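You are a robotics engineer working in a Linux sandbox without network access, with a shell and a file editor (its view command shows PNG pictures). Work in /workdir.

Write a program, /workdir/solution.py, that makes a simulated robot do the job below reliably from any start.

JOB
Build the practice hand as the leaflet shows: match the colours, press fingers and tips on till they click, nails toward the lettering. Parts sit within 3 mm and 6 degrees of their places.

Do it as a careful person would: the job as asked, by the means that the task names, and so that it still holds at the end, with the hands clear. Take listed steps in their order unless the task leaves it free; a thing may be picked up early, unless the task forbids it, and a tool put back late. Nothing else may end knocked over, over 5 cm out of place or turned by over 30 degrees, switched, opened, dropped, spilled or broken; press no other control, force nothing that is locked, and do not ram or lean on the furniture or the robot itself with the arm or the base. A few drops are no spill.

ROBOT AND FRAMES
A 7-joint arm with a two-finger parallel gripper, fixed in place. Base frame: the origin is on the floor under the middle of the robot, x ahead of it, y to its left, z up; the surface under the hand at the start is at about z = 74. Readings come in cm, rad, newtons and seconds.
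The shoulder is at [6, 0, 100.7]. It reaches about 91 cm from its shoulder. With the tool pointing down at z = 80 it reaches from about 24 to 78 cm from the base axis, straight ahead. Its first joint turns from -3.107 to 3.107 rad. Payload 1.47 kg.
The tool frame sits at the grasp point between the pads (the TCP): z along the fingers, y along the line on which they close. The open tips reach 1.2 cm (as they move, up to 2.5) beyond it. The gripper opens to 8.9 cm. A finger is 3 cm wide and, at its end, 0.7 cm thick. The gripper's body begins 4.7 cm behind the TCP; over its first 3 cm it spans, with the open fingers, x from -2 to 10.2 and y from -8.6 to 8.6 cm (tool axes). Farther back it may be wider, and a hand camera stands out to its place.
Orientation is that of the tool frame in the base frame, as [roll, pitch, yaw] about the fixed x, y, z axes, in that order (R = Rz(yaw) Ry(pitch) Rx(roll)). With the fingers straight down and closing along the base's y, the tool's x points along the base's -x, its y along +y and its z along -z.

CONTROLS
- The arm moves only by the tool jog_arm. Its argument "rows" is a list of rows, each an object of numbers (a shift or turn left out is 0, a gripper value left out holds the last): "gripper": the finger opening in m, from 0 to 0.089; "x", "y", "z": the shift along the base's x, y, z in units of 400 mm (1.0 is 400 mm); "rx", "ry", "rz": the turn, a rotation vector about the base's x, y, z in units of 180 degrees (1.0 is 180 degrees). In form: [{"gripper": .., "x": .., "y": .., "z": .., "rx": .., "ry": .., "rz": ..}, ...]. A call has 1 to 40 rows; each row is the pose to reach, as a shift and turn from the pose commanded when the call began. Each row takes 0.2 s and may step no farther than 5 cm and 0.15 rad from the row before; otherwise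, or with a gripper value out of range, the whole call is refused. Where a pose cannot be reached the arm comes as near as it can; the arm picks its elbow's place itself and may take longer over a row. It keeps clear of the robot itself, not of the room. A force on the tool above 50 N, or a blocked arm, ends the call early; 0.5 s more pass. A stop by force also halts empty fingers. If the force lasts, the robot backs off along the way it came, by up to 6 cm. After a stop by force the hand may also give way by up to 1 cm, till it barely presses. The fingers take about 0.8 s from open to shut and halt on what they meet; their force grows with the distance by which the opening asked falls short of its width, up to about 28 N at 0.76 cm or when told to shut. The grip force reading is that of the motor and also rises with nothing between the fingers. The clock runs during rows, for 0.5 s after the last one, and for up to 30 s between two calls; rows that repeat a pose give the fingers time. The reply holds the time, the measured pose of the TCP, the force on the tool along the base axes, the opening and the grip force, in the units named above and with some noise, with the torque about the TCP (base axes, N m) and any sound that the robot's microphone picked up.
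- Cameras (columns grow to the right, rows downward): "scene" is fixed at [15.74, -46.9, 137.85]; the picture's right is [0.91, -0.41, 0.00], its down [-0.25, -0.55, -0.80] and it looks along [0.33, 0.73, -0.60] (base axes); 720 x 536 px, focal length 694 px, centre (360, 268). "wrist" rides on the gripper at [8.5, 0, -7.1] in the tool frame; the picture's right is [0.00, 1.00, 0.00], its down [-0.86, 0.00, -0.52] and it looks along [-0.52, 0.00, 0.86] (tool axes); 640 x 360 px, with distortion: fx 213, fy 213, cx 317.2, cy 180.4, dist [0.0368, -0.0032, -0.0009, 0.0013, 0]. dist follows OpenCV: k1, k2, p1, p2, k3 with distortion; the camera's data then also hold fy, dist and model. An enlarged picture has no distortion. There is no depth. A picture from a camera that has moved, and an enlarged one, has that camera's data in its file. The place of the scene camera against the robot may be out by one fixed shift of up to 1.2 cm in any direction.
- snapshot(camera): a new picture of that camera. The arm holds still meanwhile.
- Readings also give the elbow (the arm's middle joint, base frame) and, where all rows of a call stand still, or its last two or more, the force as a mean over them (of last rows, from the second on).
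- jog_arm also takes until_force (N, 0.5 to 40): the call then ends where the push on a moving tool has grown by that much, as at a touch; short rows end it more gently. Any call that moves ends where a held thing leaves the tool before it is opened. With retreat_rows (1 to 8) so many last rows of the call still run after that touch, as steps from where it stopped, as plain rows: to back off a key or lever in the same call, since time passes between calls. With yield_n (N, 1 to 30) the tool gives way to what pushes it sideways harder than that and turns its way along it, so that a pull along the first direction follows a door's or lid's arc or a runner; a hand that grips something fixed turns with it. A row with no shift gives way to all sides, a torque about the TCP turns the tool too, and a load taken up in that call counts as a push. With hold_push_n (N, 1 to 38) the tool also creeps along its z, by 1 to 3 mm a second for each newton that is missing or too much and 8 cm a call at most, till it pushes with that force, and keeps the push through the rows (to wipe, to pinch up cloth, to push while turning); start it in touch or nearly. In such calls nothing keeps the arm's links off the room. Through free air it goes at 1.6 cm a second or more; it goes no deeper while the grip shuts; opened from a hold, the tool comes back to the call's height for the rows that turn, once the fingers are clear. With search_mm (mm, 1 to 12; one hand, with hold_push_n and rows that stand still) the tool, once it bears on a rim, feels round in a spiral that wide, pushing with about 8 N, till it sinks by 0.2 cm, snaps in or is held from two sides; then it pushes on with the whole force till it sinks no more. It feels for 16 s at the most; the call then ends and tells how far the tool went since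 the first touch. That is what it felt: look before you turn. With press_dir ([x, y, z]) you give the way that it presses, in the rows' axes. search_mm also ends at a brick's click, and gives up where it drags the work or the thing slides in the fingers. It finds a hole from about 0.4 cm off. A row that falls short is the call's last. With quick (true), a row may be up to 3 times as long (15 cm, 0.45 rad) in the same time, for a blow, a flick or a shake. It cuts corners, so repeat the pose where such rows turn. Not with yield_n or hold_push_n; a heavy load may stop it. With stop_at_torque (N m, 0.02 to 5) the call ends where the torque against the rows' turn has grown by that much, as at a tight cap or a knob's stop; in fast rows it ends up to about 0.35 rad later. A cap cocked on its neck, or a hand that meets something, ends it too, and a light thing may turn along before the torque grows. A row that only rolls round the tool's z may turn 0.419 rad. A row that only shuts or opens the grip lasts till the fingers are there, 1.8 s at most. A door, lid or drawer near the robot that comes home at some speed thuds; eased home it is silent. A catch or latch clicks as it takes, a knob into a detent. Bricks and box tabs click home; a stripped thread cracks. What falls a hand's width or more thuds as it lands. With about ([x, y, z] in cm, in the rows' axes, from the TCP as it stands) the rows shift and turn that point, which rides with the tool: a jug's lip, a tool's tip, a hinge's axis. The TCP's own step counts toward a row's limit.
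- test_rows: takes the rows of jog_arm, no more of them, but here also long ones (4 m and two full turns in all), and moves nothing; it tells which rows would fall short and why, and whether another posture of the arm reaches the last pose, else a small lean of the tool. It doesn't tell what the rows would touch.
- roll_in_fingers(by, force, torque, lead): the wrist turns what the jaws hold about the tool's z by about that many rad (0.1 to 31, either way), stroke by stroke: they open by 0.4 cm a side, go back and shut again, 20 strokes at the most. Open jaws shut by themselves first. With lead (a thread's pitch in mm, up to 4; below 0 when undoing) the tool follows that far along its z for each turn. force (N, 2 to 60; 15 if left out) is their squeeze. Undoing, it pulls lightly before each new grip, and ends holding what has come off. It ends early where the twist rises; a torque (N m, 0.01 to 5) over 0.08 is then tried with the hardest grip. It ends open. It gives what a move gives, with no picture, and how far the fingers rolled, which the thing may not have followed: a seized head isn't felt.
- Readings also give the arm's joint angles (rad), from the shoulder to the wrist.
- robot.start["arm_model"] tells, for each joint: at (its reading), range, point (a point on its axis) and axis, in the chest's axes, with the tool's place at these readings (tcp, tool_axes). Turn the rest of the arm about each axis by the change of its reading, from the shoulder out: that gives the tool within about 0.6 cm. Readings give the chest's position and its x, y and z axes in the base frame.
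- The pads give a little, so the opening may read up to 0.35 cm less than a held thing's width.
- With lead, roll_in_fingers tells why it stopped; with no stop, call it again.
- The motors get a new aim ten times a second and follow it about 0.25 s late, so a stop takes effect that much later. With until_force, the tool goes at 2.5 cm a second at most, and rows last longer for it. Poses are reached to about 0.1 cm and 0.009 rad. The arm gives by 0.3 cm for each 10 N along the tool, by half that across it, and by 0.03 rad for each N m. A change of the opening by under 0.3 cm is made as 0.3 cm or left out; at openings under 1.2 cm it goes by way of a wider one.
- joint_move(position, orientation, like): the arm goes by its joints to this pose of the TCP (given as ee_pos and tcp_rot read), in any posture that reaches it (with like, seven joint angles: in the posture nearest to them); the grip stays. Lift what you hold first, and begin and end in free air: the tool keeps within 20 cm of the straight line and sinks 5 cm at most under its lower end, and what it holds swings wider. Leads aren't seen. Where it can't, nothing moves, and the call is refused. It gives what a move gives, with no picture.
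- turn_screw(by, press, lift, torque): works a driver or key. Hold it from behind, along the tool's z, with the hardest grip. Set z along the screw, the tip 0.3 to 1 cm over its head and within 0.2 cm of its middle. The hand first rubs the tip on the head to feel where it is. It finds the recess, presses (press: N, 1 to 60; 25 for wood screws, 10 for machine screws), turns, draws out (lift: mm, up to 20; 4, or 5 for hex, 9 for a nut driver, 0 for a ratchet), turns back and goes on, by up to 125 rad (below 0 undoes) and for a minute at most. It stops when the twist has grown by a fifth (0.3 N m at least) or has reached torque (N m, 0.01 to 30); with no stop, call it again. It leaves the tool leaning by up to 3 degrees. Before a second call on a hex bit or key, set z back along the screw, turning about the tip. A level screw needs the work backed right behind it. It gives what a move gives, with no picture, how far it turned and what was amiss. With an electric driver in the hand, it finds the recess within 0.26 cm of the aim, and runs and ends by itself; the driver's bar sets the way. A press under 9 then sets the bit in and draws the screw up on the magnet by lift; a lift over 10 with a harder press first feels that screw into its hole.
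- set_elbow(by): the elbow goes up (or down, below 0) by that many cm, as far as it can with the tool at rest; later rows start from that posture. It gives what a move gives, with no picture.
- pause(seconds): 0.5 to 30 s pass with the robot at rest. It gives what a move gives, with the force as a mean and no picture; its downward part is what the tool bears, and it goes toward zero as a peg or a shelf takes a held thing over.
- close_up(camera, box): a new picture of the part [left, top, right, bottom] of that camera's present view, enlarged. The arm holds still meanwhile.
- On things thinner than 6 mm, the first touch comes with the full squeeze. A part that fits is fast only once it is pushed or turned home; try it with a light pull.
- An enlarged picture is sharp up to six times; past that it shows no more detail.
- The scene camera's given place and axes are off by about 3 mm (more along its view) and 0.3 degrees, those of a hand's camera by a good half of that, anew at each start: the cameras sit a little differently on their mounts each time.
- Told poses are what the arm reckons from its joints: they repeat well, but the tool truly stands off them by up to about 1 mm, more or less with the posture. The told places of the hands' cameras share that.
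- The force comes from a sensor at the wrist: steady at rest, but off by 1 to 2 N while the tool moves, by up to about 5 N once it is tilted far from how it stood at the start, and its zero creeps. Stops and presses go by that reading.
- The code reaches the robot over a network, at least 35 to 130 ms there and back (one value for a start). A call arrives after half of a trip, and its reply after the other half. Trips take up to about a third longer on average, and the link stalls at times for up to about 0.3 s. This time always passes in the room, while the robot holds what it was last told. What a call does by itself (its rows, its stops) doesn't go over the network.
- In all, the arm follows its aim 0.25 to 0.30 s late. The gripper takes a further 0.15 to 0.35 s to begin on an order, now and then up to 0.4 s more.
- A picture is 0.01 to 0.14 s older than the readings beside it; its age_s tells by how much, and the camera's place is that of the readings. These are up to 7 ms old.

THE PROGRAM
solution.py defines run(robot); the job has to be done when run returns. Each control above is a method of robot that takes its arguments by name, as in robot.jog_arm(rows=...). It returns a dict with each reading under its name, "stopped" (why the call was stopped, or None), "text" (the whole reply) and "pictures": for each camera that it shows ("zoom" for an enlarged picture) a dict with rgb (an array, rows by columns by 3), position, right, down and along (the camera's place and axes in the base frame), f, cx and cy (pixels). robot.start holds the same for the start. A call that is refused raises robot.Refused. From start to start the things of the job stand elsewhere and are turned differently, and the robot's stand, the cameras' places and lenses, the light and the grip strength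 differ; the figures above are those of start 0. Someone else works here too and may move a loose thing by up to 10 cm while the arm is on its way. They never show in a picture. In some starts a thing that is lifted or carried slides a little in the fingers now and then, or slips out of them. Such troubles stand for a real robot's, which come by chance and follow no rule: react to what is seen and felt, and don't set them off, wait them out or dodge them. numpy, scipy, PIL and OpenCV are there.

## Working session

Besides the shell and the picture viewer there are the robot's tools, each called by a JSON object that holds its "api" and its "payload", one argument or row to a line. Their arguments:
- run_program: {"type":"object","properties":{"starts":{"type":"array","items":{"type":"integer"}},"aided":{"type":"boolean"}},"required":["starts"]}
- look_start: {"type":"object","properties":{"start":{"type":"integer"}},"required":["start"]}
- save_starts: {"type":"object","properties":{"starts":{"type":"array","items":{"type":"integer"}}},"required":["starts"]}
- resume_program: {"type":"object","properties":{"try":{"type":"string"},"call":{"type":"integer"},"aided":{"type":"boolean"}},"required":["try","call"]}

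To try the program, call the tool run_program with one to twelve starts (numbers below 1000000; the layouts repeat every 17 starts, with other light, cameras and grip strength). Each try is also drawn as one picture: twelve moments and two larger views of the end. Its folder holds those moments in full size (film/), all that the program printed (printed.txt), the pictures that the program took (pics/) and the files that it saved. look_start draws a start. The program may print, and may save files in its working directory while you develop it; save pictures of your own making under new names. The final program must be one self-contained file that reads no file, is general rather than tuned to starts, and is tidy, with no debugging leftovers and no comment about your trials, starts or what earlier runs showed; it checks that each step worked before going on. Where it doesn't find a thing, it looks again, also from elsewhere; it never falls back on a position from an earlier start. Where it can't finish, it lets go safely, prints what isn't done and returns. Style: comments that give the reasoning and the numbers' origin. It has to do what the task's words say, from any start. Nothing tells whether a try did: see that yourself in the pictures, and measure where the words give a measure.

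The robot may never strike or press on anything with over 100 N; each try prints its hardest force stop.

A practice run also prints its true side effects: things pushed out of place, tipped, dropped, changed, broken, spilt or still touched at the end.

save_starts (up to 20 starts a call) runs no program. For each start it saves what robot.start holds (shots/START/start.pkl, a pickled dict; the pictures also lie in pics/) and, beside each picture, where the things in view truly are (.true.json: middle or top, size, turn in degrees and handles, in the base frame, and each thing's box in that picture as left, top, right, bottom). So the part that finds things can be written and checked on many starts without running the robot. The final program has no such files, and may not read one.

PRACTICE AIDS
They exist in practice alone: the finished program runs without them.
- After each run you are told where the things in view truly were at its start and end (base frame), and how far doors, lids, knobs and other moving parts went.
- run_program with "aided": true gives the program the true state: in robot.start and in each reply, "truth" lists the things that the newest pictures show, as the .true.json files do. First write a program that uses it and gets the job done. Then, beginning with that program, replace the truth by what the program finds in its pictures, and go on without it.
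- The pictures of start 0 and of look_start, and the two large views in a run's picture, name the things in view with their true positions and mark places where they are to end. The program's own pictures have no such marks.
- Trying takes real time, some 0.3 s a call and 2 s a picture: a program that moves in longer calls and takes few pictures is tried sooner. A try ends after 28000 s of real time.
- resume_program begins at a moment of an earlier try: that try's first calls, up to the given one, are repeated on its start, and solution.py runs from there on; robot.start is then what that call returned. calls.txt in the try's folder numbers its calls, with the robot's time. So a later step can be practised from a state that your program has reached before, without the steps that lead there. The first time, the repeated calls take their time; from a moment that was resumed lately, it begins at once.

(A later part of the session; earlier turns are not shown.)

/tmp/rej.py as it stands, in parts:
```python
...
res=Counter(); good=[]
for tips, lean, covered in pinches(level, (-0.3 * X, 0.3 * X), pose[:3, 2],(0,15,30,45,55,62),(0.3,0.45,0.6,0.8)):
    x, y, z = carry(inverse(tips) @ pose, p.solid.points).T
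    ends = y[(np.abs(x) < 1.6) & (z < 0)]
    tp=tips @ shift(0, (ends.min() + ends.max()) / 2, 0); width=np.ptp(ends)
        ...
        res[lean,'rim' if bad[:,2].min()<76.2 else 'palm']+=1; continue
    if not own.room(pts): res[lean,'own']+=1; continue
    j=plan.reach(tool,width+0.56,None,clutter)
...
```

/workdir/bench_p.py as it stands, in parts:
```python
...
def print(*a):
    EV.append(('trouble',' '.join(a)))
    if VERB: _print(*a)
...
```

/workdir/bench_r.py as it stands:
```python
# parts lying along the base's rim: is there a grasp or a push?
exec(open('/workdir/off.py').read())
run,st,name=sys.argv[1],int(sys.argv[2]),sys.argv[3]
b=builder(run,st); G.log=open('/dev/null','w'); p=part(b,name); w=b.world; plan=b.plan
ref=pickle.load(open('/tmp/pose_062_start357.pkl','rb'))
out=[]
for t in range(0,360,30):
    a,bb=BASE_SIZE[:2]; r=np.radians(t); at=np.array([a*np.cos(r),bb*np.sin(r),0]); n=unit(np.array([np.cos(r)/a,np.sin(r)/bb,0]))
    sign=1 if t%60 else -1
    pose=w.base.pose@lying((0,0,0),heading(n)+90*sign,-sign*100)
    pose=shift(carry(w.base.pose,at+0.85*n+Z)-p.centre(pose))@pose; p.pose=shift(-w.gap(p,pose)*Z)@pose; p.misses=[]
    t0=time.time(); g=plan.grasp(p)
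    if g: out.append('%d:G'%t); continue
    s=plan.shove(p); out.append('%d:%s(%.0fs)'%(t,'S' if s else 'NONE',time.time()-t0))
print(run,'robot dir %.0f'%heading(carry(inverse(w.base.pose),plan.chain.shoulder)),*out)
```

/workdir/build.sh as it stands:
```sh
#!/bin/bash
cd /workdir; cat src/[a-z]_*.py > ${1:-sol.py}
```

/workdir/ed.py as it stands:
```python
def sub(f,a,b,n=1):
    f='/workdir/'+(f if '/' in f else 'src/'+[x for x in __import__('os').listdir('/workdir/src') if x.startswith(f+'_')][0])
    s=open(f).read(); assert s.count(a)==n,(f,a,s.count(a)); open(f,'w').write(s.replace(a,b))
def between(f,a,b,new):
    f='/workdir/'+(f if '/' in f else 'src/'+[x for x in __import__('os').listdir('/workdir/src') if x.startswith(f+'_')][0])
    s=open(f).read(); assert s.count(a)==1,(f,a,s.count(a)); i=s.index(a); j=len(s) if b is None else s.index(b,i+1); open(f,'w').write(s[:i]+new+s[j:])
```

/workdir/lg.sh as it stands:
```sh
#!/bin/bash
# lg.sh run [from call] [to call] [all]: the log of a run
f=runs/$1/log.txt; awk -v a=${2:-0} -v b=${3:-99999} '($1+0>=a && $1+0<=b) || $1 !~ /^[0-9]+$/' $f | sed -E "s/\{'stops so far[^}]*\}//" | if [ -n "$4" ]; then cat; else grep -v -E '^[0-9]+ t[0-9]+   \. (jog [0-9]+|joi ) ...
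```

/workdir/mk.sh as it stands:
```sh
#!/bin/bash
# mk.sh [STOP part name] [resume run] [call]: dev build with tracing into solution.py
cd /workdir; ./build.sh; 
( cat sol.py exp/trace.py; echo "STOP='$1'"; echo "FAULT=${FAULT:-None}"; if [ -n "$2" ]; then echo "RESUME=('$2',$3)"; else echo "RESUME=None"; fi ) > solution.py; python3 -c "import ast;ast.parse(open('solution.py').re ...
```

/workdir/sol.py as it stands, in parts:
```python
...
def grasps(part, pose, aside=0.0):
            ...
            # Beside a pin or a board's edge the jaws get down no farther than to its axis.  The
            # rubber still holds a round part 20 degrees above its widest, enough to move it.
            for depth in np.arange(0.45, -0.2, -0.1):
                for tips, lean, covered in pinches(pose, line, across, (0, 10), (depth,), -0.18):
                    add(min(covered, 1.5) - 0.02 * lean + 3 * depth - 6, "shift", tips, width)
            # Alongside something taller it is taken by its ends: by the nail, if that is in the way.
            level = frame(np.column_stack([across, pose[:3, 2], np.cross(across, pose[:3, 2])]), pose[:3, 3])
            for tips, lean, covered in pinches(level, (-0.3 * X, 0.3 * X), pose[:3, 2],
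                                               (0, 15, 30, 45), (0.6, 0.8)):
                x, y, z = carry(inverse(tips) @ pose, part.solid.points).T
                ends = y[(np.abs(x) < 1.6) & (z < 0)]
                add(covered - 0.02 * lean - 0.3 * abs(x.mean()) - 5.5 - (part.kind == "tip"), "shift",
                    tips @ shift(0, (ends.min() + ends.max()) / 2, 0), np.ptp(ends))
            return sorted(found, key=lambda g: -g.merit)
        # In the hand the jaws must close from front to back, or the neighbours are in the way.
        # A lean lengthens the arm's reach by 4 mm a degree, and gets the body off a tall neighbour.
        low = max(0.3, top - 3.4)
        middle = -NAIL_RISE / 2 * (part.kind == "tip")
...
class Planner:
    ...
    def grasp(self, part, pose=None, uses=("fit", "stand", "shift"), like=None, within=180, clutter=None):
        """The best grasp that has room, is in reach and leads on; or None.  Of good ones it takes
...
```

```bash
cd /workdir && sed -i 's/(0,15,30,45,55,62),(0.3,0.45,0.6,0.8)/(0,4,8,12),(0.45,0.6,0.7,0.8)/' /tmp/rej.py && sed -i "s/if not own.room(pts): res\[lean,'own'\]+=1; continue/if not own.room(pts): res[lean,'own',round(width,1)]+=1; continue/" /tmp/rej.py && ./x /tmp/rej.py 062_start355 812 "green tip"; ./x /tmp/rej.py 062_start357 776 "blue tip"
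```

```text
local centre [-1.95  7.06  0.92] axis [-0.99 -0.15 -0.02] robot dir -28.23110928515882 dist 60.2826941619256
[((0, 'own', np.float64(2.7)), 10), ((0, 'own', np.float64(3.2)), 10), ((0, 'palm'), 24), ((0, 'rim'), 116), ((4, 'own', np.float64(2.7)), 11), ((4, 'palm'), 27), ((4, 'rim'), 118), ((8, 'own', np.float64(2.7)), 5), ((8, 'palm'), 21), ((8, 'rim'), 94), ((12, 'own', np.float64(2.7)), 1), ((12, 'palm'), 16), ((12, 'rim'), 67)]
local centre [7.78 3.   0.97] axis [-0.54  0.84 -0.02] robot dir -15.73630199696464 dist 40.178613509091214
[((0, 'palm'), 32), ((0, 'rim'), 128), ((4, 'own', np.float64(2.7)), 3), ((4, 'palm'), 19), ((4, 'rim'), 134), ((8, 'ok'), 4), ((8, 'palm'), 12), ((8, 'rim'), 112), ((12, 'palm'), 8), ((12, 'rim'), 80)]
```

View /workdir/view/rim.png

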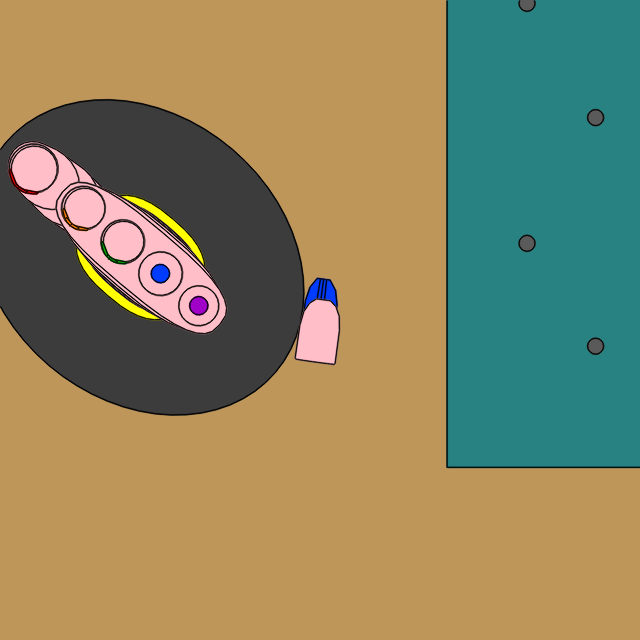

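```bash
cd /workdir && cat src/i_scout.py
```

```text
# ---------------------------------------------------------------- going about and looking

class Trouble(Exception):
    """A step did not go as planned."""
    retries = 10


class Knock(Trouble):
    """The hand has run into something on a way that was thought to be free."""
    retries = 2


class Stuck(Trouble):
    """A full search, for a thing or for a way to get at it, has found nothing."""
    retries = 2


class Scout:
    """Moves the hand about and keeps what is known of the world up to date."""
    TOUCH = 4.0       # newtons: twice the error of the force reading in motion
    # The share of its edges that a fit finds.  From near, a right one has 0.75 or more and a
    # wrong one under 0.6; from afar the two overlap; where a part is no more, there are few.
    CLEAR, SURE, GONE = 0.75, 0.62, 0.35

    def __init__(self, robot):
        self.arm, self.world = Arm(robot), World()
        self.plan = Planner(self.arm, self.world)
        self.holds = self.grasp = None          # the part in the jaws, and how it is held

    def cargo(self):
        return self.holds and (self.holds, self.grasp)

    def grips(self):
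        """Whether the opening fits the held part; the pads give by up to 0.35 cm."""
        return -0.6 < self.arm.opening - self.grasp.width < 0.35

    def check_hold(self):
        if self.holds and not self.grips():
            raise Trouble(f"the {self.holds.name} has slipped from the jaws")

    def move(self, *stops, **options):
        """Jogs, and makes sure of having arrived."""
        arm = self.arm
        arm.jog(*stops, **options)
        self.check_hold()
        stopped = arm.reply["stopped"]
        if stopped or apart(arm.tool, stops[-1]) > 0.5 or twist(arm.tool, stops[-1]) > 3:
            # A call also ends short of the robot's own body, and where a held part slides far.
            harmless = (not stopped or "until_force" in options
                        or "robot's body" in stopped or "left the tool" in stopped)
            raise (Trouble if harmless else Knock)(stopped or "the arm falls short")

    def approach(self, goal):
        """Goes straight to a pose near things; a touch is trouble."""
        self.move(goal, step=0.5, until_force=self.TOUCH + 1)

    def rise(self, clutter, least=0):
        """Goes straight up till the hand is free to travel."""
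        goal = self.plan.above(self.arm.aim, self.arm.opening, self.cargo(), clutter, least)
        if apart(goal, self.arm.aim) > 0.1:
            self.arm.jog(goal, step=2.0)
            self.check_hold()

    def unwind(self):
        """Brings a twisted arm back to an easy posture, high enough for the hand to swing."""
        arm, high = self.arm, self.world.level + 42
        arm.jog(shift((high - arm.tool[2, 3]) * Z) @ arm.aim)
        # A move by the joints is refused where the tool would stray far, as it does when the elbow
        # has to come round from below.  So that is lifted first, with the last joint off its stops.
        for _ in range(2):
            arm.jog(arm.chain.forward(np.append(arm.joints[:6], arm.joints[6] / 4))[0])
            arm.note(arm.robot.set_elbow(by=20))
            TRACE("unwound", arm.joints)
        bearing = self.plan.bearing(arm.tool[:3, 3])
        goal = tool_pose(carry(upright([*arm.chain.shoulder[:2], high], bearing), 42 * X), bearing + 180)
        arm.swing(goal, self.plan.posture(goal, Clutter([], [], self.world.level)))

    def travel(self, goal, joints, clutter):
        arm = self.arm
        self.rise(clutter)
        if not arm.chain.easy(self.plan.present(), 0.2):
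            self.unwind()
        way = goal, joints, clutter, self.cargo(), arm.opening
        poses = joints is not None and (self.holds and self.plan.skim(*way) or self.plan.route(*way))
        if not poses:
            raise Trouble("no clear way")
        for stretch in np.array_split(poses, len(poses) // 14 + 1):
            arm.lift_elbow()
            self.move(*stretch)
        TRACE("travelled", len(poses), joints, arm.joints - joints)

    def hover(self, tool, joints, least):
        """Travels to a place straight over a pose, higher by least or more."""
        clutter = self.world.clutter()
        goal = self.plan.above(tool, self.arm.opening, self.cargo(), clutter, least)
        self.travel(goal, self.plan.posture(goal, clutter, joints, 0.15), clutter)

    def face(self, target, yaw, slant, distance, off, screens=(), clutter=None):
        """Brings the camera to a viewpoint."""
        clutter = clutter or self.world.clutter()
        found = self.plan.viewpoint(target, yaw, slant, distance, off, clutter, self.cargo(), screens)
        if found is None:
            raise Trouble("no viewpoint")
        self.travel(*found, clutter)

    def overlook(self, point):
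        """Looks down on a point from over the height of the leaflet, whatever stands around."""
        point = np.append(point[:2], self.world.level)
        sky = Clutter([], [], self.world.level + 27)
        self.rise(self.world.clutter() if self.world.boards else sky)
        self.face(point, self.plan.bearing(point) + 180, 0, 42.5, 20, clutter=sky)
        return self.arm.view(point, 100)

    def overlooks(self, points):
        """Yields each of the points that the camera gets over, with the view from there."""
        for point in points:
            try:
                yield np.append(point[:2], self.world.level), self.overlook(point)
            except Knock:
                raise
            except Trouble as trouble:
                print(f"Looking from elsewhere: {trouble}")

    def tiles(self, point):
        """Views of 42 by 60 cm about a point, at 15 pixels to the cm."""
        yaw = heading(self.arm.tool[:3, 0])
        return [self.arm.view(carry(upright(point, yaw), place), 12)
                for place in block((-9, 9), (-9, 9), (0,))]

    def close_view(self, part, pose=None):
        return self.arm.view(part.centre(pose), 1.1 * part.solid.radius + 0.4)

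    def sweep(self, near):
        """Places to search from, on an arc about the robot, the nearest to a point first."""
        bearing = self.plan.bearing(near)
        return [carry(upright(self.plan.chain.shoulder, bearing + more), 55 * X)
                for more in (0, 35, -35, 70, -70)]

    def locate_boards(self):
        """Flies over the table till both boards show.  Returns their poses and the views."""
        arm, level = self.arm, self.world.level
        scene = arm.robot.start["pictures"]["scene"]
        views = [View(scene, camera_pose(scene)), arm.view(carry(arm.tool, 30 * Z), 100)]
        for view in views:
            view.balance()
        seen = [points.mean(0) for view in views
                for points in patches(view, "board", level + BOARD_THICK, 60, 600)]
        seen = [point for point in seen if 25 < self.plan.distance(point) < 95]
        middle = [(np.min(seen, 0) + np.max(seen, 0)) / 2] if seen else []
        wide = []
        for _, view in self.overlooks(middle + seen + self.sweep(arm.robot.start["ee_pos"])):
            wide.append(view)
            arm.gains = arm.gains * wide[-1].balance()
            if not arm.calibrated and not self.holds:
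                arm.calibrate()
            boards = find_boards(wide, level)
            if all(pose is not None for pose in boards):
                return boards, wide
        raise Stuck("the boards are not to be seen")

    def survey(self):
        """Finds the boards, the base, the leaflet and all the loose parts."""
        arm, world = self.arm, self.world
        boards, wide = self.locate_boards()
        TRACE("calibrated", arm.calibrated, arm.mount[:3, 3], arm.gains)
        places = [pose[:3, 3] for pose in boards]
        tiles = [arm.view((places[0] + places[1]) / 2, 13)]
        for place in sorted(places, key=self.plan.distance, reverse=True):
            for side in (-8, 8):        # two viewpoints tell heights
                wide.append(self.overlook(carry(upright(place, self.plan.bearing(place)), side * Y)))
                tiles += self.tiles(place)
        world.boards, world.fixtures = [], []
        for board, pose in zip(BOARDS, boards):
            solid = board_solid(board[0])
            pose = face_pins(board, fit(solid, pose, tiles, flat(pose, 0.05))[0], tiles)
            world.boards.append((solid, pose))
            world.fixtures.append((pins_solid(*board[1:]), pose))
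        self.seek(world.base, (places[0] + places[1]) / 2, tiles + wide)
        leaflet = find_leaflet(wide, world.base.pose)
        if leaflet is None:
            raise Stuck("the leaflet is not to be seen")
        world.fixtures.append((leaflet_solid(), leaflet))
        loose = [part for part in world.parts if not part.built and part is not self.holds]
        for part in loose:
            part.pose = None
        # A finger's peg may pass for a nail, but not the other way round: tips come last.
        for group in ([p for p in loose if p.kind != "tip"], [p for p in loose if p.kind == "tip"]):
            for part in [part for part in group if not self.recognise(part, tiles, self.CLEAR)]:
                self.seek(part, places[part.kind in ("ring", "palm")], tiles)
        TRACE("survey", views=tiles + wide)

    def recognise(self, part, views, least=SURE):
        """Searches views for a part.  Returns the quality of the find, or 0 if it is under least."""
        world = self.world
        others = world.fixtures if part is world.base else world.things(part) + self.carried()
        floor = world.level + (part is not world.base) * BOARD_THICK / 2
        found = search(part, views, floor, others)
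        TRACE("recognise", part, found)
        if not found or found[0][0] < least:
            return 0.0
        quality, pose = found[0]
        if part is world.base:
            side = lettering(pose, views)
            TRACE("lettering", side)
            if abs(side) < 0.05:
                return 0.0
            pose = pose @ turn(Z, 180 * (side < 0))
        else:       # from one viewpoint the distance is known least
            rested = world.settle(part, pose, views[0].eye)
            rested, fair = fit(part.solid, rested, views, world.on_floor(part, rested), others)
            pose = rested if fair > quality - 0.1 else pose
        world.move(part, pose)
        return quality

    def spot(self, part, views):
        """Tells whether views from afar show a part.  A doubtful find is checked from as near
        as may be while the palm, 10 cm tall, might stand anywhere."""
        world = self.world
        quality = self.recognise(part, views, self.SURE if part is world.base else self.GONE)
        if part is world.base or not 0 < quality < self.CLEAR:
            return quality > 0
        centre, part.pose = part.centre(), None
        clutter = Clutter(world.things(), [], world.level + 11)
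        nearer = self.plan.viewpoint(centre, self.plan.bearing(centre) + 180, 0, 23, 14, clutter,
                                     self.cargo(), world.things())
        if nearer is None:
            return False
        self.travel(*nearer, clutter)
        return self.recognise(part, [self.arm.view(centre, part.solid.radius + 3)]) > 0

    def seek(self, part, near, views=()):
        """Searches for a part: in the views at hand, about a point, then all over the table."""
        world = self.world
        around = [carry(upright(near, self.plan.bearing(near)), offset)
                  for offset in ((0, 0, 0), (-8, 14, 0), (-8, -14, 0))]
        if views and self.spot(part, views):
            return
        boards = [pose[:3, 3] for _, pose in world.boards]
        for point, wide in self.overlooks(around + boards + self.sweep(np.mean(boards, axis=0))):
            if self.spot(part, self.tiles(point) + [wide]):
                return
        part.covered = True
        raise Stuck(f"the {part.name} is not to be seen")

    def confirm(self, part, views, prior, least=SURE, sure=SURE):
        """Fits a part anew where it is thought to be; tells whether it is there.  The fit is
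        kept if it is sure."""
        pose, quality = fit(part.solid, part.pose, views, prior, self.world.things(part) + self.carried())
        TRACE("confirm", part, pose, quality, views=views)
        if quality >= sure:
            self.world.move(part, pose)
        return quality >= least

    def carried(self):
        return [(self.holds.solid, self.arm.tool @ self.grasp.held)] if self.holds else []

    def look_over(self, part, yaw):
        """Looks down on a loose part and on those around it.  It takes a second viewpoint to
        tell how one lies that does not stand."""
        world, centre = self.world, part.centre()
        close, around = [], []
        for slant in (0,) if part.pose[2, 2] > 0.99 else (0, 24):
            self.face(centre, yaw, slant, 16 + 2 * part.solid.radius, 14, world.things(part))
            close.append(self.close_view(part))
            around.append([self.arm.view(centre, radius) for radius in (6.5, 13)])
        there = (self.confirm(part, close, world.on_floor(part, part.pose))
                 and not miscoloured(part, part.pose, close, world.things(part)))
        lost = [] if there else [part]
        for other in world.loose(centre, 20, part):
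            views = [view for pair in around
                     for view in [view for view in pair if in_sight(other, view, world.things(other))][:1]]
            if views and not self.confirm(other, views, world.on_floor(other, other.pose, 0.2), self.GONE):
                lost.append(other)
        lost.sort(key=lambda other: other.kind == "tip")
        for other in lost:
            other.forget()
        for other in lost:
            # The two viewpoints disagree about a part that is still rolling.
            self.recognise(other, sum(around, close)) or self.recognise(other, around[-1])
        for other in lost:
            if other.pose is None:
                self.seek(other, other.last)

    def follow(self, part, ahead):
        """Finds a part anew near where it was.  A round one may still be on the move, slowly:
        it is noted where it will be so many seconds ahead."""
        arm, track = self.arm, []
        for seconds in (0.5, 1.5):
            arm.note(arm.robot.pause(seconds=seconds))
            if not self.recognise(part, [arm.view(part.centre(), part.solid.radius + 4)], self.CLEAR):
                raise Trouble(f"the {part.name} has moved")
            track.append((arm.time, part.centre() * [1, 1, 0]))
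        seconds, way = (b - a for a, b in zip(*track))
        TRACE("follow", seconds, way)
        if np.linalg.norm(way) > 0.25:      # less than that may be an error of the pictures
            part.pose = shift(way * ahead / seconds) @ part.pose

    def check_base(self, target, yaw, screens=()):
        """Looks straight down on a point of the hand, and makes sure that the base is where it was."""
        world, base = self.world, self.world.base
        self.face(target, yaw, 0, 15, 4, screens)
        if not self.confirm(base, [self.arm.view(base.centre(), 10)], world.on_seat(base, 0.15)):
            self.seek(base, base.centre())
            raise Trouble("the base has moved")
```

```bash
cd /workdir && cat > /tmp/e.py <<'EOF'
from ed import *
sub('h',"""                                               (0, 15, 30, 45), (0.6, 0.8)):
""","""                                               (0, 4, 8, 15, 30, 45), (0.6, 0.8)):
""")
sub('h',"ends = y[(np.abs(x) < 1.6) & (z < 0)]","ends = y[(np.abs(x) < 1.8) & (z < 0.2)]")
EOF
./x /tmp/e.py && ./build.sh && sed -i 's/ends = y\[(np.abs(x) < 1.6) & (z < 0)\]/ends = y[(np.abs(x) < 1.8) \& (z < 0.2)]/' /tmp/rej.py && ./x /tmp/rej.py 062_start355 812 "green tip"; ./x /tmp/rej.py 062_start357 776 "blue tip"; (timeout 560 ./x bench_r.py 062_start355 812 "green tip" > /tmp/r1.txt &  timeout 560 ./x bench_r.py 062_start357 776 "blue tip" > /tmp/r2.txt; wait); cat /tmp/r1.txt /tmp/r2.txt
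```

```text
local centre [-1.95  7.06  0.92] axis [-0.99 -0.15 -0.02] robot dir -28.23110928515882 dist 60.2826941619256
[((0, 'own', np.float64(2.7)), 4), ((0, 'own', np.float64(3.2)), 6), ((0, 'own', np.float64(3.6)), 12), ((0, 'palm'), 24), ((0, 'rim'), 114), ((4, 'own', np.float64(2.7)), 5), ((4, 'own', np.float64(3.2)), 6), ((4, 'palm'), 31), ((4, 'rim'), 114), ((8, 'own', np.float64(2.7)), 3), ((8, 'own', np.float64(3.2)), 2), ((8, 'palm'), 21), ((8, 'rim'), 94), ((12, 'own', np.float64(2.7)), 1), ((12, 'palm'), 17), ((12, 'rim'), 66)]
local centre [7.78 3.   0.97] axis [-0.54  0.84 -0.02] robot dir -15.73630199696464 dist 40.178613509091214
[((0, 'palm'), 40), ((0, 'rim'), 120), ((4, 'ok'), 2), ((4, 'own', np.float64(2.7)), 1), ((4, 'palm'), 29), ((4, 'rim'), 124), ((8, 'ok'), 4), ((8, 'palm'), 16), ((8, 'rim'), 108), ((12, 'palm'), 12), ((12, 'rim'), 76)]
062_start355 robot dir -28 0:G 30:G 60:G 90:G 120:G 150:S(77s) 180:S(64s) 210:S(33s) 240:G 270:G 300:G 330:S(32s)
062_start357 robot dir -16 0:G 30:G 60:G 90:G 120:G 150:NONE(69s) 180:S(34s) 210:S(34s) 240:G 270:G 300:G 330:G
```

```bash
cd /workdir && cat >> /tmp/rej.py <<'EOF'
g=plan.grasp(p); print(g and (g.use,g.width,g.opening,g.merit,g.tool[:3,2]))
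EOF
./x /tmp/rej.py 062_start355 812 "green tip"; ./x /tmp/rej.py 062_start357 776 "blue tip"; ./mk.sh "blue tip" 062_start355 812
```

```text
local centre [-1.95  7.06  0.92] axis [-0.99 -0.15 -0.02] robot dir -28.23110928515882 dist 60.2826941619256
[((0, 'own', np.float64(2.7)), 4), ((0, 'own', np.float64(3.2)), 6), ((0, 'own', np.float64(3.6)), 12), ((0, 'palm'), 24), ((0, 'rim'), 114), ((4, 'own', np.float64(2.7)), 5), ((4, 'own', np.float64(3.2)), 6), ((4, 'palm'), 31), ((4, 'rim'), 114), ((8, 'own', np.float64(2.7)), 3), ((8, 'own', np.float64(3.2)), 2), ((8, 'palm'), 21), ((8, 'rim'), 94), ((12, 'own', np.float64(2.7)), 1), ((12, 'palm'), 17), ((12, 'rim'), 66)]
('shift', np.float64(2.729999999999999), np.float64(3.929999999999999), np.float64(-6.654781673781917), array([-0.06, -0.05, -1.  ]))
local centre [7.78 3.   0.97] axis [-0.54  0.84 -0.02] robot dir -15.73630199696464 dist 40.178613509091214
[((0, 'palm'), 40), ((0, 'rim'), 120), ((4, 'ok'), 2), ((4, 'own', np.float64(2.7)), 1), ((4, 'palm'), 29), ((4, 'rim'), 124), ((8, 'ok'), 4), ((8, 'palm'), 16), ((8, 'rim'), 108), ((12, 'palm'), 12), ((12, 'rim'), 76)]
('shift', np.float64(2.7299999999999986), np.float64(3.929999999999999), np.float64(-7.126345003530791), array([-0.01,  0.07, -1.  ]))
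```

{"api": "resume_program", "payload": {
  "try": "062_start355",
  "call": 812,
  "aided": true
}}

```text
start 355: the program ran to its end; ended at 1056 s after 94 calls; force stops 0; side effects: none; picture: runs/065_start355/film.png
truly, at the start (base frame, cm): hand base middle [21.9, 52.8, 76.7], turned -79.0 degrees; wrist ring middle [17.1, 76.7, 75.5], turned -110.0 degrees; plastic palm middle [12.1, 83.0, 79.8], turned -149.0 degrees; plastic thumb middle [60.7, 35.2, 75.0], turned 180.0 degrees; red nailed fingertip middle [34.4, 32.5, 75.7], turned 79.0 degrees; orange pegged finger middle [50.2, 31.0, 74.9], turned -52.0 degrees; orange nailed fingertip middle [46.4, 47.4, 75.6], turned 26.0 degrees; green pegged finger middle [45.8, 52.6, 75.7], turned -92.0 degrees; green nailed fingertip middle [44.8, 36.2, 75.6], turned 104.0 degrees; blue pegged finger middle [49.6, 25.4, 74.9], turned 139.0 degrees; blue nailed fingertip middle [28.2, 41.7, 74.8], turned -149.0 degrees; purple pegged finger middle [48.9, 21.0, 74.8], turned -97.0 degrees; purple nailed fingertip middle [54.3, 33.4, 74.7], turned 94.0 degrees; parts board middle [11.0, 71.1, 75.2], turned -45.0 degrees; parts board middle [42.4, 39.6, 74.8], turned -45.0 degrees
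truly, at the end (base frame, cm): hand base middle [21.9, 52.8, 76.7], turned -79.0 degrees; wrist ring middle [21.9, 52.8, 76.5], turned 101.0 degrees; plastic palm middle [21.7, 54.1, 82.2], turned -79.0 degrees; plastic thumb middle [20.8, 58.9, 84.5], turned 10.0 degrees; red nailed fingertip middle [20.7, 58.8, 86.9], turned -79.0 degrees; orange pegged finger middle [21.3, 56.0, 88.9], turned 81.0 degrees; orange nailed fingertip middle [21.3, 56.0, 92.2], turned -78.0 degrees; green pegged finger middle [21.7, 53.9, 89.5], turned -24.0 degrees; green nailed fingertip middle [21.7, 53.9, 93.4], turned -78.0 degrees; blue pegged finger middle [22.1, 51.7, 89.1], turned -1.0 degrees; blue nailed fingertip middle [28.2, 41.7, 74.8], turned -149.0 degrees; purple pegged finger middle [22.5, 49.5, 88.2], turned -32.0 degrees; purple nailed fingertip middle [54.3, 33.4, 74.7], turned 94.0 degrees; parts board middle [11.0, 71.1, 75.2], turned -45.0 degrees; parts board middle [42.4, 39.6, 74.8], turned -45.0 degrees; practice hand leaflet middle [45.5, 75.0, 87.3], turned -43.0 degrees
```

```bash
cd /workdir && cat runs/065_start355/printed.txt | head -20 && ./lg.sh 065_start355 | cut -c1-170 | head -50
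```

```text
812 t0 ==== build green tip 1 cpu 1
812 t0   == step green tip 2 cpu 1
813 t958   . jog 7  [30.30 56.55 85.89] F [-0.5 0.2 -0.1] o 2.50 0.20   
814 t959   . pau  {'seconds': 0.5} [30.30 56.55 85.90] F [-0.6 0.2 -0.4] o 2.50 0.00   
818 t960   . jog 1  [30.30 56.55 85.90] F [-0.8 -0.1 -0.5] o 2.50 0.10   
819 t961   . pau  {'seconds': 0.5} [30.30 56.55 85.90] F [-0.5 0.0 -0.5] o 2.50 0.00   
822 t961 confirm green tip q 0.87 v2 moved [0.02 0.06 0.06] 1.8 T(0) d[-0.06 0.04 0.10] tilt 91/90 yaw -160/-161
822 t961 confirm blue tip q 0.66 v2 moved [0.01 0.05 -0.01] 4.8 T(0) d[-0.07 -0.02 0.08] tilt 91/91 yaw -152/-149
822 t961 grasp green tip shift merit -6.66 lean 4 camz -0.07 w 2.73 open 3.93 q [1.2 0.7 -0.1 1.6 0.1 0.9 0.7]
823 t965   . jog 1  [30.29 56.55 85.92] F [-0.5 0.3 -0.4] o 3.87 0.10   
824 t966   . jog 3  [29.50 55.94 80.06] F [-0.7 0.4 -0.2] o 3.87 0.10   
825 t967   . pau  {'seconds': 0.5} [29.50 55.95 80.08] F [-0.2 0.3 0.1] o 3.87 0.10   
826 t967 confirm green tip q 0.89 v1 moved [0.03 -0.01 -0.04] 0.5 T(0) d[-0.03 0.03 0.06] tilt 91/90 yaw -159/-161
826 t967 grasp green tip shift merit -6.66 lean 4 camz -0.07 w 2.73 open 3.93 q [1.2 0.7 -0.1 1.6 0.1 0.9 0.7]
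827 t969   . jog 1  [29.63 56.05 79.98] F [-0.5 0.0 0.1] o 3.87 0.00   
828 t971   . jog 7 {'until_force': 4.0} [29.65 56.06 76.98] F [-0.5 0.5 -0.2] o 3.87 0.10   
829 t972   . jog 1  [29.65 56.08 76.98] F [-0.3 0.5 -0.2] o 2.75 28.00   
830 t973   . jog 2  [29.64 55.96 79.96] F [-0.8 0.3 -0.6] o 2.75 27.70   
831 t974   . pau  {'seconds': 0.5} [29.66 56.03 79.94] F [-0.5 0.1 -0.4] o 2.75 27.70   
832 t974 held green tip q 0.96 slid [0.00 -0.06 0.02] turned [-0.4 0.8 -0.1] T(0) d[0.05 0.09 -0.00] tilt 91/90 yaw -159/-160
832 t974   == step green tip 3 cpu 7
833 t978   . jog 6  [35.66 50.64 78.95] F [-0.5 0.2 -0.3] o 2.75 28.10   
834 t979   . pau  {'seconds': 0.5} [35.64 50.68 78.97] F [-0.7 0.5 -0.4] o 2.75 28.00   
835 t979 held green tip q 0.99 slid [-0.09 0.01 0.10] turned [0.0 5.1 -0.4] T(0) d[-0.11 0.06 -0.05] tilt 90/89 yaw -174/-175
836 t980   . jog 2 {'until_force': 5.0} [35.84 50.77 78.54] F [-0.4 0.2 -0.2] o 2.75 27.80   
837 t982   . jog 11 {'until_force': 3.0} [35.90 50.78 76.89] F [-0.4 -0.2 0.5] o 2.75 27.90  stopped in row 8: FORCE 
837 t982 set down [0.01 0.06 -0.06]
838 t983   . jog 1  [35.89 50.78 76.88] F [-0.6 0.3 -0.1] o 3.81 0.00   
839 t984   . jog 2  [35.88 50.69 79.90] F [-0.5 0.4 -0.2] o 3.81 0.00   
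839 t984   == step green tip 4 cpu 8
840 t986   . jog 7  [35.78 48.20 83.30] F [-0.5 0.5 -0.3] o 3.81 0.00   
841 t988   . jog 7  [35.22 44.56 85.90] F [-0.5 0.0 -0.3] o 3.81 0.00   
842 t990   . pau  {'seconds': 0.5} [35.19 44.62 85.96] F [-0.4 0.4 -0.2] o 3.81 0.10   
846 t992   . jog 3  [34.53 50.71 86.05] F [-0.2 0.4 -0.5] o 3.81 0.10   
847 t993   . pau  {'seconds': 0.5} [34.54 50.70 86.03] F [-0.3 0.3 -0.4] o 3.81 0.10   
850 t993 confirm green tip q 0.96 v2 moved [0.07 -0.07 -0.05] 9.7 T(0) d[-0.05 -0.03 -0.00] tilt 92/90 yaw -176/-176
850 t993 grasp green tip stand merit 0.44 lean 27 camz -0.45 w 1.88 open 3.08 q [1.1 1.0 0.0 1.1 -0.2 1.5 -0.4]
851 t995   . jog 1  [34.63 50.68 86.03] F [-0.4 0.2 -0.2] o 3.07 0.00   
852 t997   . jog 4  [34.60 51.33 80.00] F [-0.5 0.2 -0.3] o 3.07 0.00   
853 t998   . pau  {'seconds': 0.5} [34.60 51.33 80.02] F [-0.5 0.4 -0.1] o 3.07 0.00   
854 t998 confirm green tip q 0.90 v1 moved [0.02 0.05 -0.01] 1.0 T(0) d[-0.04 0.01 -0.02] tilt 91/90 yaw -175/-176
854 t998 grasp green tip stand merit 0.44 lean 26 camz -0.43 w 1.88 open 3.08 q [1.1 1.0 0.0 1.1 -0.2 1.4 -0.4]
855 t999   . jog 1  [34.58 51.26 79.92] F [-0.5 0.5 -0.2] o 3.07 0.00   
856 t1001   . jog 7 {'until_force': 4.0} [34.62 51.28 76.93] F [-0.9 0.4 0.1] o 3.07 0.10   
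857 t1002   . jog 1  [34.62 51.28 76.93] F [-0.6 0.3 0.2] o 1.73 27.40   
858 t1003   . jog 2  [34.60 51.26 78.94] F [-0.4 -0.1 -0.2] o 1.73 27.20   
859 t1004   . pau  {'seconds': 0.5} [34.61 51.27 78.92] F [-0.4 0.3 -0.4] o 1.73 27.90   
860 t1004 held green tip q 0.88 slid [-0.05 0.03 -0.00] turned [3.7 0.1 -2.3] T(0) d[0.04 -0.03 -0.11] tilt 91/90 yaw -175/-174
860 t1004   == step green tip 5 cpu 9
861 t1008   . jog 9  [41.73 37.08 80.59] F [-0.4 0.2 -0.1] o 1.73 27.70   
```

```bash
cd /workdir && cp -r src src_bak10 && cat src/c_vision.py src/f_robot.py
```

```text
# ---------------------------------------------------------------- pictures

def ramp(value, low, high):
    """0 at low, 1 at high (either may be the greater one)."""
    return np.clip((value - low) / (high - low), 0, 1)


class View:
    """An undistorted picture with its camera's pose (x right, y down, z along).  The gains undo
    the camera's colour cast; hand lists what rode with the camera, as (solid, pose)."""

    def __init__(self, picture, pose, gains=(1, 1, 1), hand=()):
        self.gains, self.hand = np.float32(gains), list(hand)
        self.rgb = cv2.GaussianBlur(picture["rgb"].astype(np.float32), (0, 0), 0.7) * self.gains
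        self.shaded = 0.0         # how far an edge counts without its colour, 0 to 1
        self.pose, self.eye = pose, pose[:3, 3]
        self.f, self.centre = picture["f"], np.array([picture["cx"], picture["cy"]])
        self.size = np.array(self.rgb.shape[1::-1])
        self.maps = {}            # the colours' shares, a byte to the pixel to spare memory

    def project(self, points):
        local = (np.asarray(points, float) - self.eye) @ self.pose[:3, :3]
        return self.centre + self.f * local[..., :2] / np.maximum(local[..., 2:], 1e-3)

    def rays(self, pixels):
        flat = (np.asarray(pixels, float) - self.centre) / self.f
        return unit(np.concatenate([flat, np.ones_like(flat[..., :1])], -1)) @ self.pose[:3, :3].T

    def on_level(self, pixels, z):
        rays = self.rays(pixels)
        return self.eye + rays * (z - self.eye[2]) / np.minimum(rays[..., 2:], -1e-3)

    def scale(self, point):
        """Pixels to the cm at a point."""
        return self.f / max((point - self.eye) @ self.pose[:3, 2], 1e-3)

    def shows(self, pixels, margin=0):
        return np.all((pixels >= margin) & (pixels < self.size - margin), axis=-1)

    def read(self, image, pixels):
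        """The image at a two-dimensional array of places; pixel i spans i to i + 1."""
        return cv2.remap(image, (pixels - 0.5).astype(np.float32), None, cv2.INTER_LINEAR,
                         borderMode=cv2.BORDER_REPLICATE)

    def logs(self):
        return cv2.split(np.log(cv2.GaussianBlur(self.rgb, (0, 0), 0.7) + 6))

    def balance(self):
        """Gives the green boards their usual colour, if they show, and returns the gains.  They
        are known by how their colour ratios differ from the commonest ones, the wood's."""
        r, g, b = self.logs()
        u, v, lit = r - g, g - b, g > 4.2
        counts, us, vs = np.histogram2d(u[lit], v[lit], (60, 50), ((0, 0.6), (0.2, 0.7)))
        i, j = np.unravel_index(cv2.GaussianBlur(counts, (0, 0), 1.5).argmax(), counts.shape)
        board = (np.hypot(u - us[i] + 0.38, v - vs[j] + 0.22) < 0.11) & lit
        board = cv2.erode(board.astype(np.uint8), np.ones((3, 3))) > 0
        if board.sum() < 1500:
            return np.ones(3)
        gains = np.float32([114, 135, 118]) / np.median(self.rgb[board], axis=0)
        self.rgb, self.gains, self.maps = self.rgb * gains, self.gains * gains, {}
        return gains

    def share(self, colour):
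        """How surely each pixel has a colour, 0 to 1.  The ratios u = ln(R/G) and v = ln(G/B)
        do not change with shade; the limits lie between the materials' measured clusters."""
        if colour not in self.maps:
            r, g, b = self.logs()
            u, v = r - g, g - b
            # Skin is pinker than wood by 0.13.  Where the red clips, the blue alone tells.
            clipped = ramp(self.rgb[..., 0] / self.gains[0], 232, 250)
            pink = np.maximum(u - 0.7 * v, clipped * (0.34 - v))
            lit = ramp(np.maximum(np.maximum(r, g), b), 3.3, 3.7)
            rules = dict(
                red=lambda: (ramp(u, 0.5, 0.75), ramp(v / (abs(u) + 0.01), 0.5, 0.3),
                             ramp(v, -0.45, -0.25), lit),
                orange=lambda: (ramp(u - 0.12 * v, 0.42, 0.56), lit,
                                ramp(v / (abs(u) + 0.01), 0.3, 0.5)),
                green=lambda: (ramp(u, 0.05, -0.1), ramp(v - u, 0.45, 0.7), ramp(v, 0.15, 0.3)),
                blue=lambda: (ramp(v, -0.05, -0.3), ramp(u, 0.15, 0.0)),
                purple=lambda: (ramp(v, -0.02, -0.25), ramp(u, 0.05, 0.2),
                                ramp(u + 2 * v, 0.6, 0.3)),
                gold=lambda: (ramp(v - u, 0.2, 0.4), ramp(v, 0.45, 0.6), ramp(u, -0.12, -0.02)),
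                board=lambda: (ramp(u, 0.02, -0.08), ramp(v - u, 0.7, 0.45), ramp(v, -0.1, 0.03)),
                skin=lambda: (ramp(pink, 0.03, 0.1), ramp(u, 0.7, 0.5), ramp(v, -0.02, 0.1),
                              ramp(r, 3.9, 4.3)),
                wood=lambda: (ramp(abs(u - 0.7 * v), 0.16, 0.08), ramp(v, 0.15, 0.25),
                              ramp(v, 0.75, 0.6), ramp(r, 3.9, 4.3)),
                white=lambda: (ramp(abs(u - 0.04), 0.12, 0.08), ramp(abs(v - 0.06), 0.17, 0.1),
                               ramp(g, 4.2, 4.5)),
                black=lambda: (np.maximum(ramp(r, 4.4, 4.0), ramp(v, 0.22, 0.12)
                                          * ramp(abs(u - 0.04), 0.13, 0.08)),))
            self.maps[colour] = np.round(255 * np.prod(rules[colour](), axis=0)).astype(np.uint8)
        return self.maps[colour] / np.float32(255)

    def blobs(self, colour, least):
        """Pixel lists of a colour's patches of so many pixels at least, the largest first."""
        _, labels, stats, _ = cv2.connectedComponentsWithStats(
            (self.share(colour) > 0.5).astype(np.uint8))
        order = [i for i in 1 + np.argsort(-stats[1:, 4]) if stats[i, 4] >= least]
        return [np.argwhere(labels == i)[:, ::-1] + 0.5 for i in order[:20]]


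def first_met(things, eye, rays):
    """Depth and colour of what each ray meets first among things, given as (solid, pose)."""
    depth, colours = np.full(len(rays), np.inf), np.full(len(rays), "", object)
    for solid, pose in things:
        to = carry(pose, solid.middle) - eye
        if np.any(to @ to - (rays @ to) ** 2 < solid.radius ** 2):
            reach, piece = solid.cast(pose, eye, rays)
            nearer = reach < depth
            depth[nearer] = reach[nearer]
            colours[nearer] = np.array(solid.colours, object)[piece[nearer]]
    return depth, colours


def outline(solid, pose, view, others=()):
    """Points (in the solid's frame) at which its edges should show in a view, with their
    outward normals in the picture and the colour within ("" for a crease)."""
    spacing = max(3.0, view.scale(carry(pose, solid.middle)) * min(solid.radius, 4) / 25)
    points, normals, colours = [], [], []

    def along(corners, pixels, colour):
        steps = np.diff(pixels, axis=0)
        lengths = np.linalg.norm(steps, axis=1)
        ends = np.cumsum(lengths)
        at = np.arange(spacing / 2, ends[-1], max(spacing, ends[-1] / 300))
        edge = np.searchsorted(ends, at)
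        part = 1 - (ends[edge] - at) / lengths[edge]
        points.append(corners[edge] + part[:, None] * (corners[edge + 1] - corners[edge]))
        normals.append(unit(steps[edge][:, ::-1] * [1, -1]))
        colours.extend([colour] * len(at))

    for colour, corners in zip(solid.colours, solid.corners):
        if colour:
            pixels = view.project(carry(pose, corners))
            hull = cv2.convexHull(pixels.astype(np.float32), returnPoints=False)[:, 0]
            hull = np.append(hull, hull[0])
            along(corners[hull], pixels[hull], colour)
    for start, end, normal in solid.creases:
        if unit(view.eye - carry(pose, start)) @ pose[:3, :3] @ normal > 0.2:
            ends = np.array([0.9 * start + 0.1 * end, 0.1 * start + 0.9 * end])
            along(ends, view.project(carry(pose, ends)), "")
    points, normals, colours = np.vstack(points), np.vstack(normals), np.array(colours, object)
    pixels = view.project(carry(pose, points))
    keep = view.shows(pixels, 4) & (points[:, 2] > solid.lowest)
    points, normals, colours, pixels = points[keep], normals[keep], colours[keep], pixels[keep]
    # An edge shows where its own colour lies just within it, and neither that colour nor
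    # anything nearer lies just beyond it.
    away = np.linalg.norm(carry(pose, points) - view.eye, axis=1)
    rays = view.rays(np.vstack([pixels - normals, pixels + 1.5 * normals]))
    depth, met = (a.reshape(2, -1) for a in first_met([(solid, pose), *others, *view.hand], view.eye, rays))
    edge = (met[0] == colours) & (met[1] != colours) & (depth[1] > away - 0.12)
    keep = np.where(colours == "", depth.min(0) > away - 0.4, edge & (depth[0] > away - 1.5))
    return points[keep], normals[keep], colours[keep]


def find_edges(view, pixels, normals, colours, reach, scale):
    """How far out along each normal the edge lies, within reach pixels (nan where none)."""
    width = 2 + int(scale > 50)
    # A body's rim takes on the colour of its surroundings: look up to 1.2 mm within it.
    within = width + 1 + int(0.12 * scale)
    steps = np.arange(-int(reach) - within - width, int(reach) + 3 * width + 1)
    places = pixels[:, None] + steps[:, None] * normals[:, None]
    rgb = view.read(view.rgb, places)

    def sides(profile):
        sums = np.cumsum(profile, axis=1)
        means = (sums[:, width:] - sums[:, :-width]) / width
        return means[:, :-width], means[:, width:]

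    middles = steps[width:-width] + 0.5
    change = np.linalg.norm(np.subtract(*sides(np.sqrt(rgb))), axis=2)
    score = change / (change + 0.7)
    for colour in set(colours) - {""}:
        own = colours == colour
        inner, outer = sides(view.read(view.share(colour), places[own]))
        inner = cv2.dilate(inner, np.ones((1, within)), anchor=(within - 1, 0))
        outer = cv2.erode(outer, np.ones((1, width)), anchor=(0, 0))
        score[own] *= view.shaded + (1 - view.shaded) * np.maximum(inner - outer, 0)
    score *= (1 - 0.4 * (middles / (reach + 1)) ** 2) * (np.abs(middles) <= reach + 0.5)
    best = score.argmax(1)
    # The colours tell which edge it is; the steepest change beside it tells just where.
    close = np.clip(best[:, None] + np.arange(-2, 3), 0, len(middles) - 1)
    weight = np.linalg.norm(np.subtract(*sides(rgb)), axis=2)[np.arange(len(best))[:, None], close]
    weight = np.maximum(weight - 0.6 * weight.max(1, keepdims=True), 1e-6)
    offset = (weight * middles[close]).sum(1) / weight.sum(1)
    found = score.max(1) > np.where(colours == "", 0.35, 0.15)
    return np.where(found & view.shows(pixels + offset[:, None] * normals, 2), offset, np.nan)


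def fit(solid, pose, views, prior, others=(), reaches=(0.5, 0.35, 0.2, 0.12, 0.08)):
    """Moves a solid till its edges lie on those of the views.  prior(pose) gives what is known
    beforehand, as errors in standard deviations.  Returns the pose and the share of the edges
    that were found in place (the mean over its colours, so that a peg counts as a body does)."""
    for reach in (*reaches, None):
        about = carry(pose, solid.middle)
        rows, errors, hits = [], [], {}
        for view in views:
            scale = view.scale(about)
            if not view.shows(view.project(about), -scale * solid.radius) or scale > 1000:
                continue
            points, normals, colours = outline(solid, pose, view, others)
            if len(points) < 8:
                continue
            points = carry(pose, points)
            pixels = view.project(points)
            span = max(2.0, (reach or reaches[-1]) * scale)
            offset = find_edges(view, pixels, normals, colours, span, scale)
            found = np.isfinite(offset)
            offset = np.nan_to_num(offset)
            for colour in set(colours):
                good = found & (np.abs(offset) < max(1.5, 0.05 * scale))
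                hits.setdefault(colour, []).extend(good[colours == colour])
            slope = np.stack([np.sum((view.project(points + 0.01 * axis) - pixels) * normals, 1)
                              for axis in (X, Y, Z)], 1) / 0.01
            # Errors of neighbouring points go together: a view counts as 30 points, each good
            # to half a pixel and 0.1 mm, or to a part of the span while that is wide.
            sigma = 0.5 + 0.01 * scale + 0.1 * span
            weight = found * np.sqrt(30 / max(len(points), 30) / (1 + (3 * offset / span) ** 2))
            rows.append(np.hstack([slope, np.cross(points - about, slope)]) * weight[:, None] / sigma)
            errors.append(offset * weight / sigma)
        if not rows:
            return pose, 0.0
        if reach is None:
            counts = np.sqrt([len(h) for h in hits.values()])
            return pose, float(np.average([np.mean(h) for h in hits.values()], weights=counts))
        known = prior(pose)
        rows.append(np.stack([prior(nudge(pose, 1e-4 * e, about)) - known for e in np.eye(6)], 1) / 1e-4)
        lever = min(3, solid.radius / 2)
        rows.append(np.diag([1, 1, 1, lever, lever, lever]) / reach)     # no leaps beyond what was searched
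        errors += [-known, np.zeros(6)]
        pose = nudge(pose, np.linalg.lstsq(np.vstack(rows), np.hstack(errors), rcond=None)[0], about)


def near(guess, cm, degrees):
    """A prior: the pose is within so many cm and degrees of a guess, along the guess's axes."""
    back = inverse(guess)

    def prior(pose):
        local = back @ pose
        return np.hstack([local[:3, 3] / cm, np.degrees(cv2.Rodrigues(local[:3, :3])[0][:, 0]) / degrees])
    return prior


# ---------------------------------------------------------------- the robot

DOWN = np.diag([-1.0, 1, -1, 1])


def tool_pose(tcp, yaw, tilt=0.0):
    """Fingers down, the camera on the side away from the heading yaw; a tilt swings the
    fingers toward the camera's side, which lifts the camera."""
    return shift(tcp) @ turn(Z, yaw) @ turn(Y, tilt) @ DOWN


def camera_pose(picture):
    axes = np.array([picture["right"], picture["down"], picture["along"]]).T
    return frame(Rotation.from_matrix(axes).as_matrix(), picture["position"])


class Arm:
    """The controls, with poses as matrices."""

    def __init__(self, robot):
        self.robot, self.chain, self.clicks = robot, Chain(robot.start), 0
        self.note(robot.start)
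        self.lens = robot.start["pictures"]["wrist"]
        self.mount, self.gains = inverse(self.tool) @ camera_pose(self.lens), np.ones(3)
        self.calibrated = False

    def note(self, reply, aim=None, underway=False):
        """Takes in a reply.  Rows count from the commanded pose, the aim, and the tool scatters
        about that by 0.5 mm; so the aim is kept as long as the tool bears it out."""
        self.reply, self.time = reply, reply["time_s"]
        self.tool = frame(Rotation.from_euler("xyz", reply["tcp_rot"]).as_matrix(), reply["ee_pos"])
        self.joints, self.opening = np.array(reply["joint angles"]), reply["opening"]
        heard = str(reply.get("heard"))         # a joint snaps as it shuts and pops as it opens
        self.clicks += heard.count("snap") + heard.count("click") - heard.count("pop")
        kept = aim is not None and not reply["stopped"] and (
            underway or apart(aim, self.tool) < 0.14 and twist(aim, self.tool) < 0.8)
        self.aim, self.still = aim if kept else self.tool, False

    def settle(self):
        """The reply to a move comes while the tool still swings by up to 1 mm: waits for it to
        stand.  The next rows then count from where it really is."""
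        if not self.still:
            self.note(self.robot.pause(seconds=0.5))
            self.still = True

    def jog(self, *stops, opening=None, step=4.8, **options):
        """Straight moves from stop to stop, in rows of so many cm at most."""
        poses = []
        for start, end in zip((self.aim, *stops), stops):
            move = np.append(end[:3, 3] - start[:3, 3], rotvec(end @ inverse(start)))
            count = int(max(np.linalg.norm(move[:3]) / step, np.linalg.norm(move[3:]) / 0.145)) + 1
            poses += [nudge(start, move * (i + 1) / count, start[:3, 3]) for i in range(count)]
        grip = {} if opening is None else dict(gripper=float(np.clip(opening / 100, 0, 0.089)))
        while poses:
            moves = [np.append((pose[:3, 3] - self.aim[:3, 3]) / 40, rotvec(pose @ inverse(self.aim)) / np.pi)
                     for pose in poses[:40]]
            # A rotation vector flips at half a turn: end the call before that.
            moves = list(itertools.takewhile(lambda move: np.linalg.norm(move[3:]) < 0.95, moves))
            rows = [dict(zip(("x", "y", "z", "rx", "ry", "rz"), move.tolist()), **grip) for move in moves]
            aim, poses = poses[len(rows) - 1], poses[len(rows):]
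            self.note(self.robot.jog_arm(rows=rows, **options), aim, bool(poses))
            if self.reply["stopped"]:
                return

    def grip(self, opening):
        self.jog(self.aim, opening=opening)
        if self.reply["stopped"]:       # a stop also halts the fingers
            self.jog(self.aim, opening=opening)

    def push(self, newtons):
        """Pushes straight down with a force for a second, giving way sideways.  A load on an outer
        finger tips the palm on its post by up to 1 cm; held back from that, the finger binds."""
        self.note(self.robot.jog_arm(rows=[dict(z=0.0)] * 5, hold_push_n=newtons, yield_n=1,
                                     press_dir=[0, 0, -1]))
        TRACE("pushed", newtons, self.tool[:3, 3], self.clicks)

    def press(self, forces, done):
        """Pushes harder step by step till done() holds, and eases off on the spot.  The arm gives by
        0.3 cm for 10 N, and unloaded it would stand 0.1 cm inward for each: the steps undo both."""
        for newtons in itertools.takewhile(lambda _: not done(), forces):
            self.push(newtons)
        place = self.tool[:3, 3]
        for _ in range(7):
            load = self.reply["wrist_force"][2]
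            if load > 5:
                self.jog(shift(*(place - self.tool[:3, 3])[:2], 0.03 * min(load, 16)) @ self.aim)
        TRACE("eased", self.tool[:3, 3] - place, self.clicks, float(angle(self.tool[:3, 2], -Z)))

    def camera(self, tool=None):
        return (self.tool if tool is None else tool) @ self.mount

    def view(self, point, radius):
        """An enlarged picture from the hand's camera that shows a ball about a point."""
        self.settle()
        local = carry(inverse(self.camera()), point)
        flat = local[:2] / max(local[2], 1.0)
        lens = self.lens
        middle = [lens["cx"], lens["cy"]] + lens["f"] * flat * (1 + lens["dist"][0] * (flat @ flat))
        size = np.array(lens["rgb"].shape[1::-1])
        wanted = lens["f"] * radius / max(local[2], 1.0) * np.sqrt(1 + flat @ flat)
        half = size * np.clip(wanted / size[1], 1 / 12, 1 / 2)     # sharp up to six times
        middle = np.clip(middle, half, size - half)
        reply = self.robot.close_up(camera="wrist", box=np.append(middle - half, middle + half).tolist())
        # The camera's place comes from the tool's pose, not from the picture's data: the two
        # differ by about 1 mm, and it is the tool that has to be aimed.
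        hand = [(jaws_solid(self.opening), self.tool), (knuckles_solid(self.opening), self.tool)]
        return View(reply["pictures"]["zoom"], self.camera(), self.gains, hand)

    def calibrate(self):
        """Finds how the hand's camera sits on its mount, from the jaws that it sees."""
        self.grip(4.0)
        view = self.view(carry(self.tool, [0, 0, 1.8]), 1.9)
        jaws, view.hand = view.hand[0], []
        # The mount is told to 0.2 degrees, but only to 2 or 3 mm.
        seen, quality = fit(*jaws, [view], near(self.tool, 0.3, 0.05),
                            reaches=(0.5, 0.4, 0.3, 0.2, 0.1, 0.05, 0.04))
        TRACE("jaws", quality, (inverse(self.tool) @ seen)[:3, 3])
        if quality > 0.6:
            self.mount, self.calibrated = inverse(seen) @ view.pose, True
        self.grip(8.9)

    def lift_elbow(self):
        """The arm lets its elbow drift sideways, and then its wrist may flip: sets it up again."""
        best = self.chain.solve(self.tool, self.joints)
        if best is not None:
            sag = self.chain.forward(best)[1][3, 2] - self.chain.forward(self.joints)[1][3, 2]
            if sag > 0.6:
                self.note(self.robot.set_elbow(by=float(sag) + 2), self.aim)
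                TRACE("elbow", sag, self.joints - best)

    def swing(self, pose, joints):
        """Goes to a pose by the joints, which also sets the posture."""
        self.note(self.robot.joint_move(
            position=pose[:3, 3].tolist(), like=joints.tolist(),
            orientation=Rotation.from_matrix(pose[:3, :3]).as_euler("xyz").tolist()))
```

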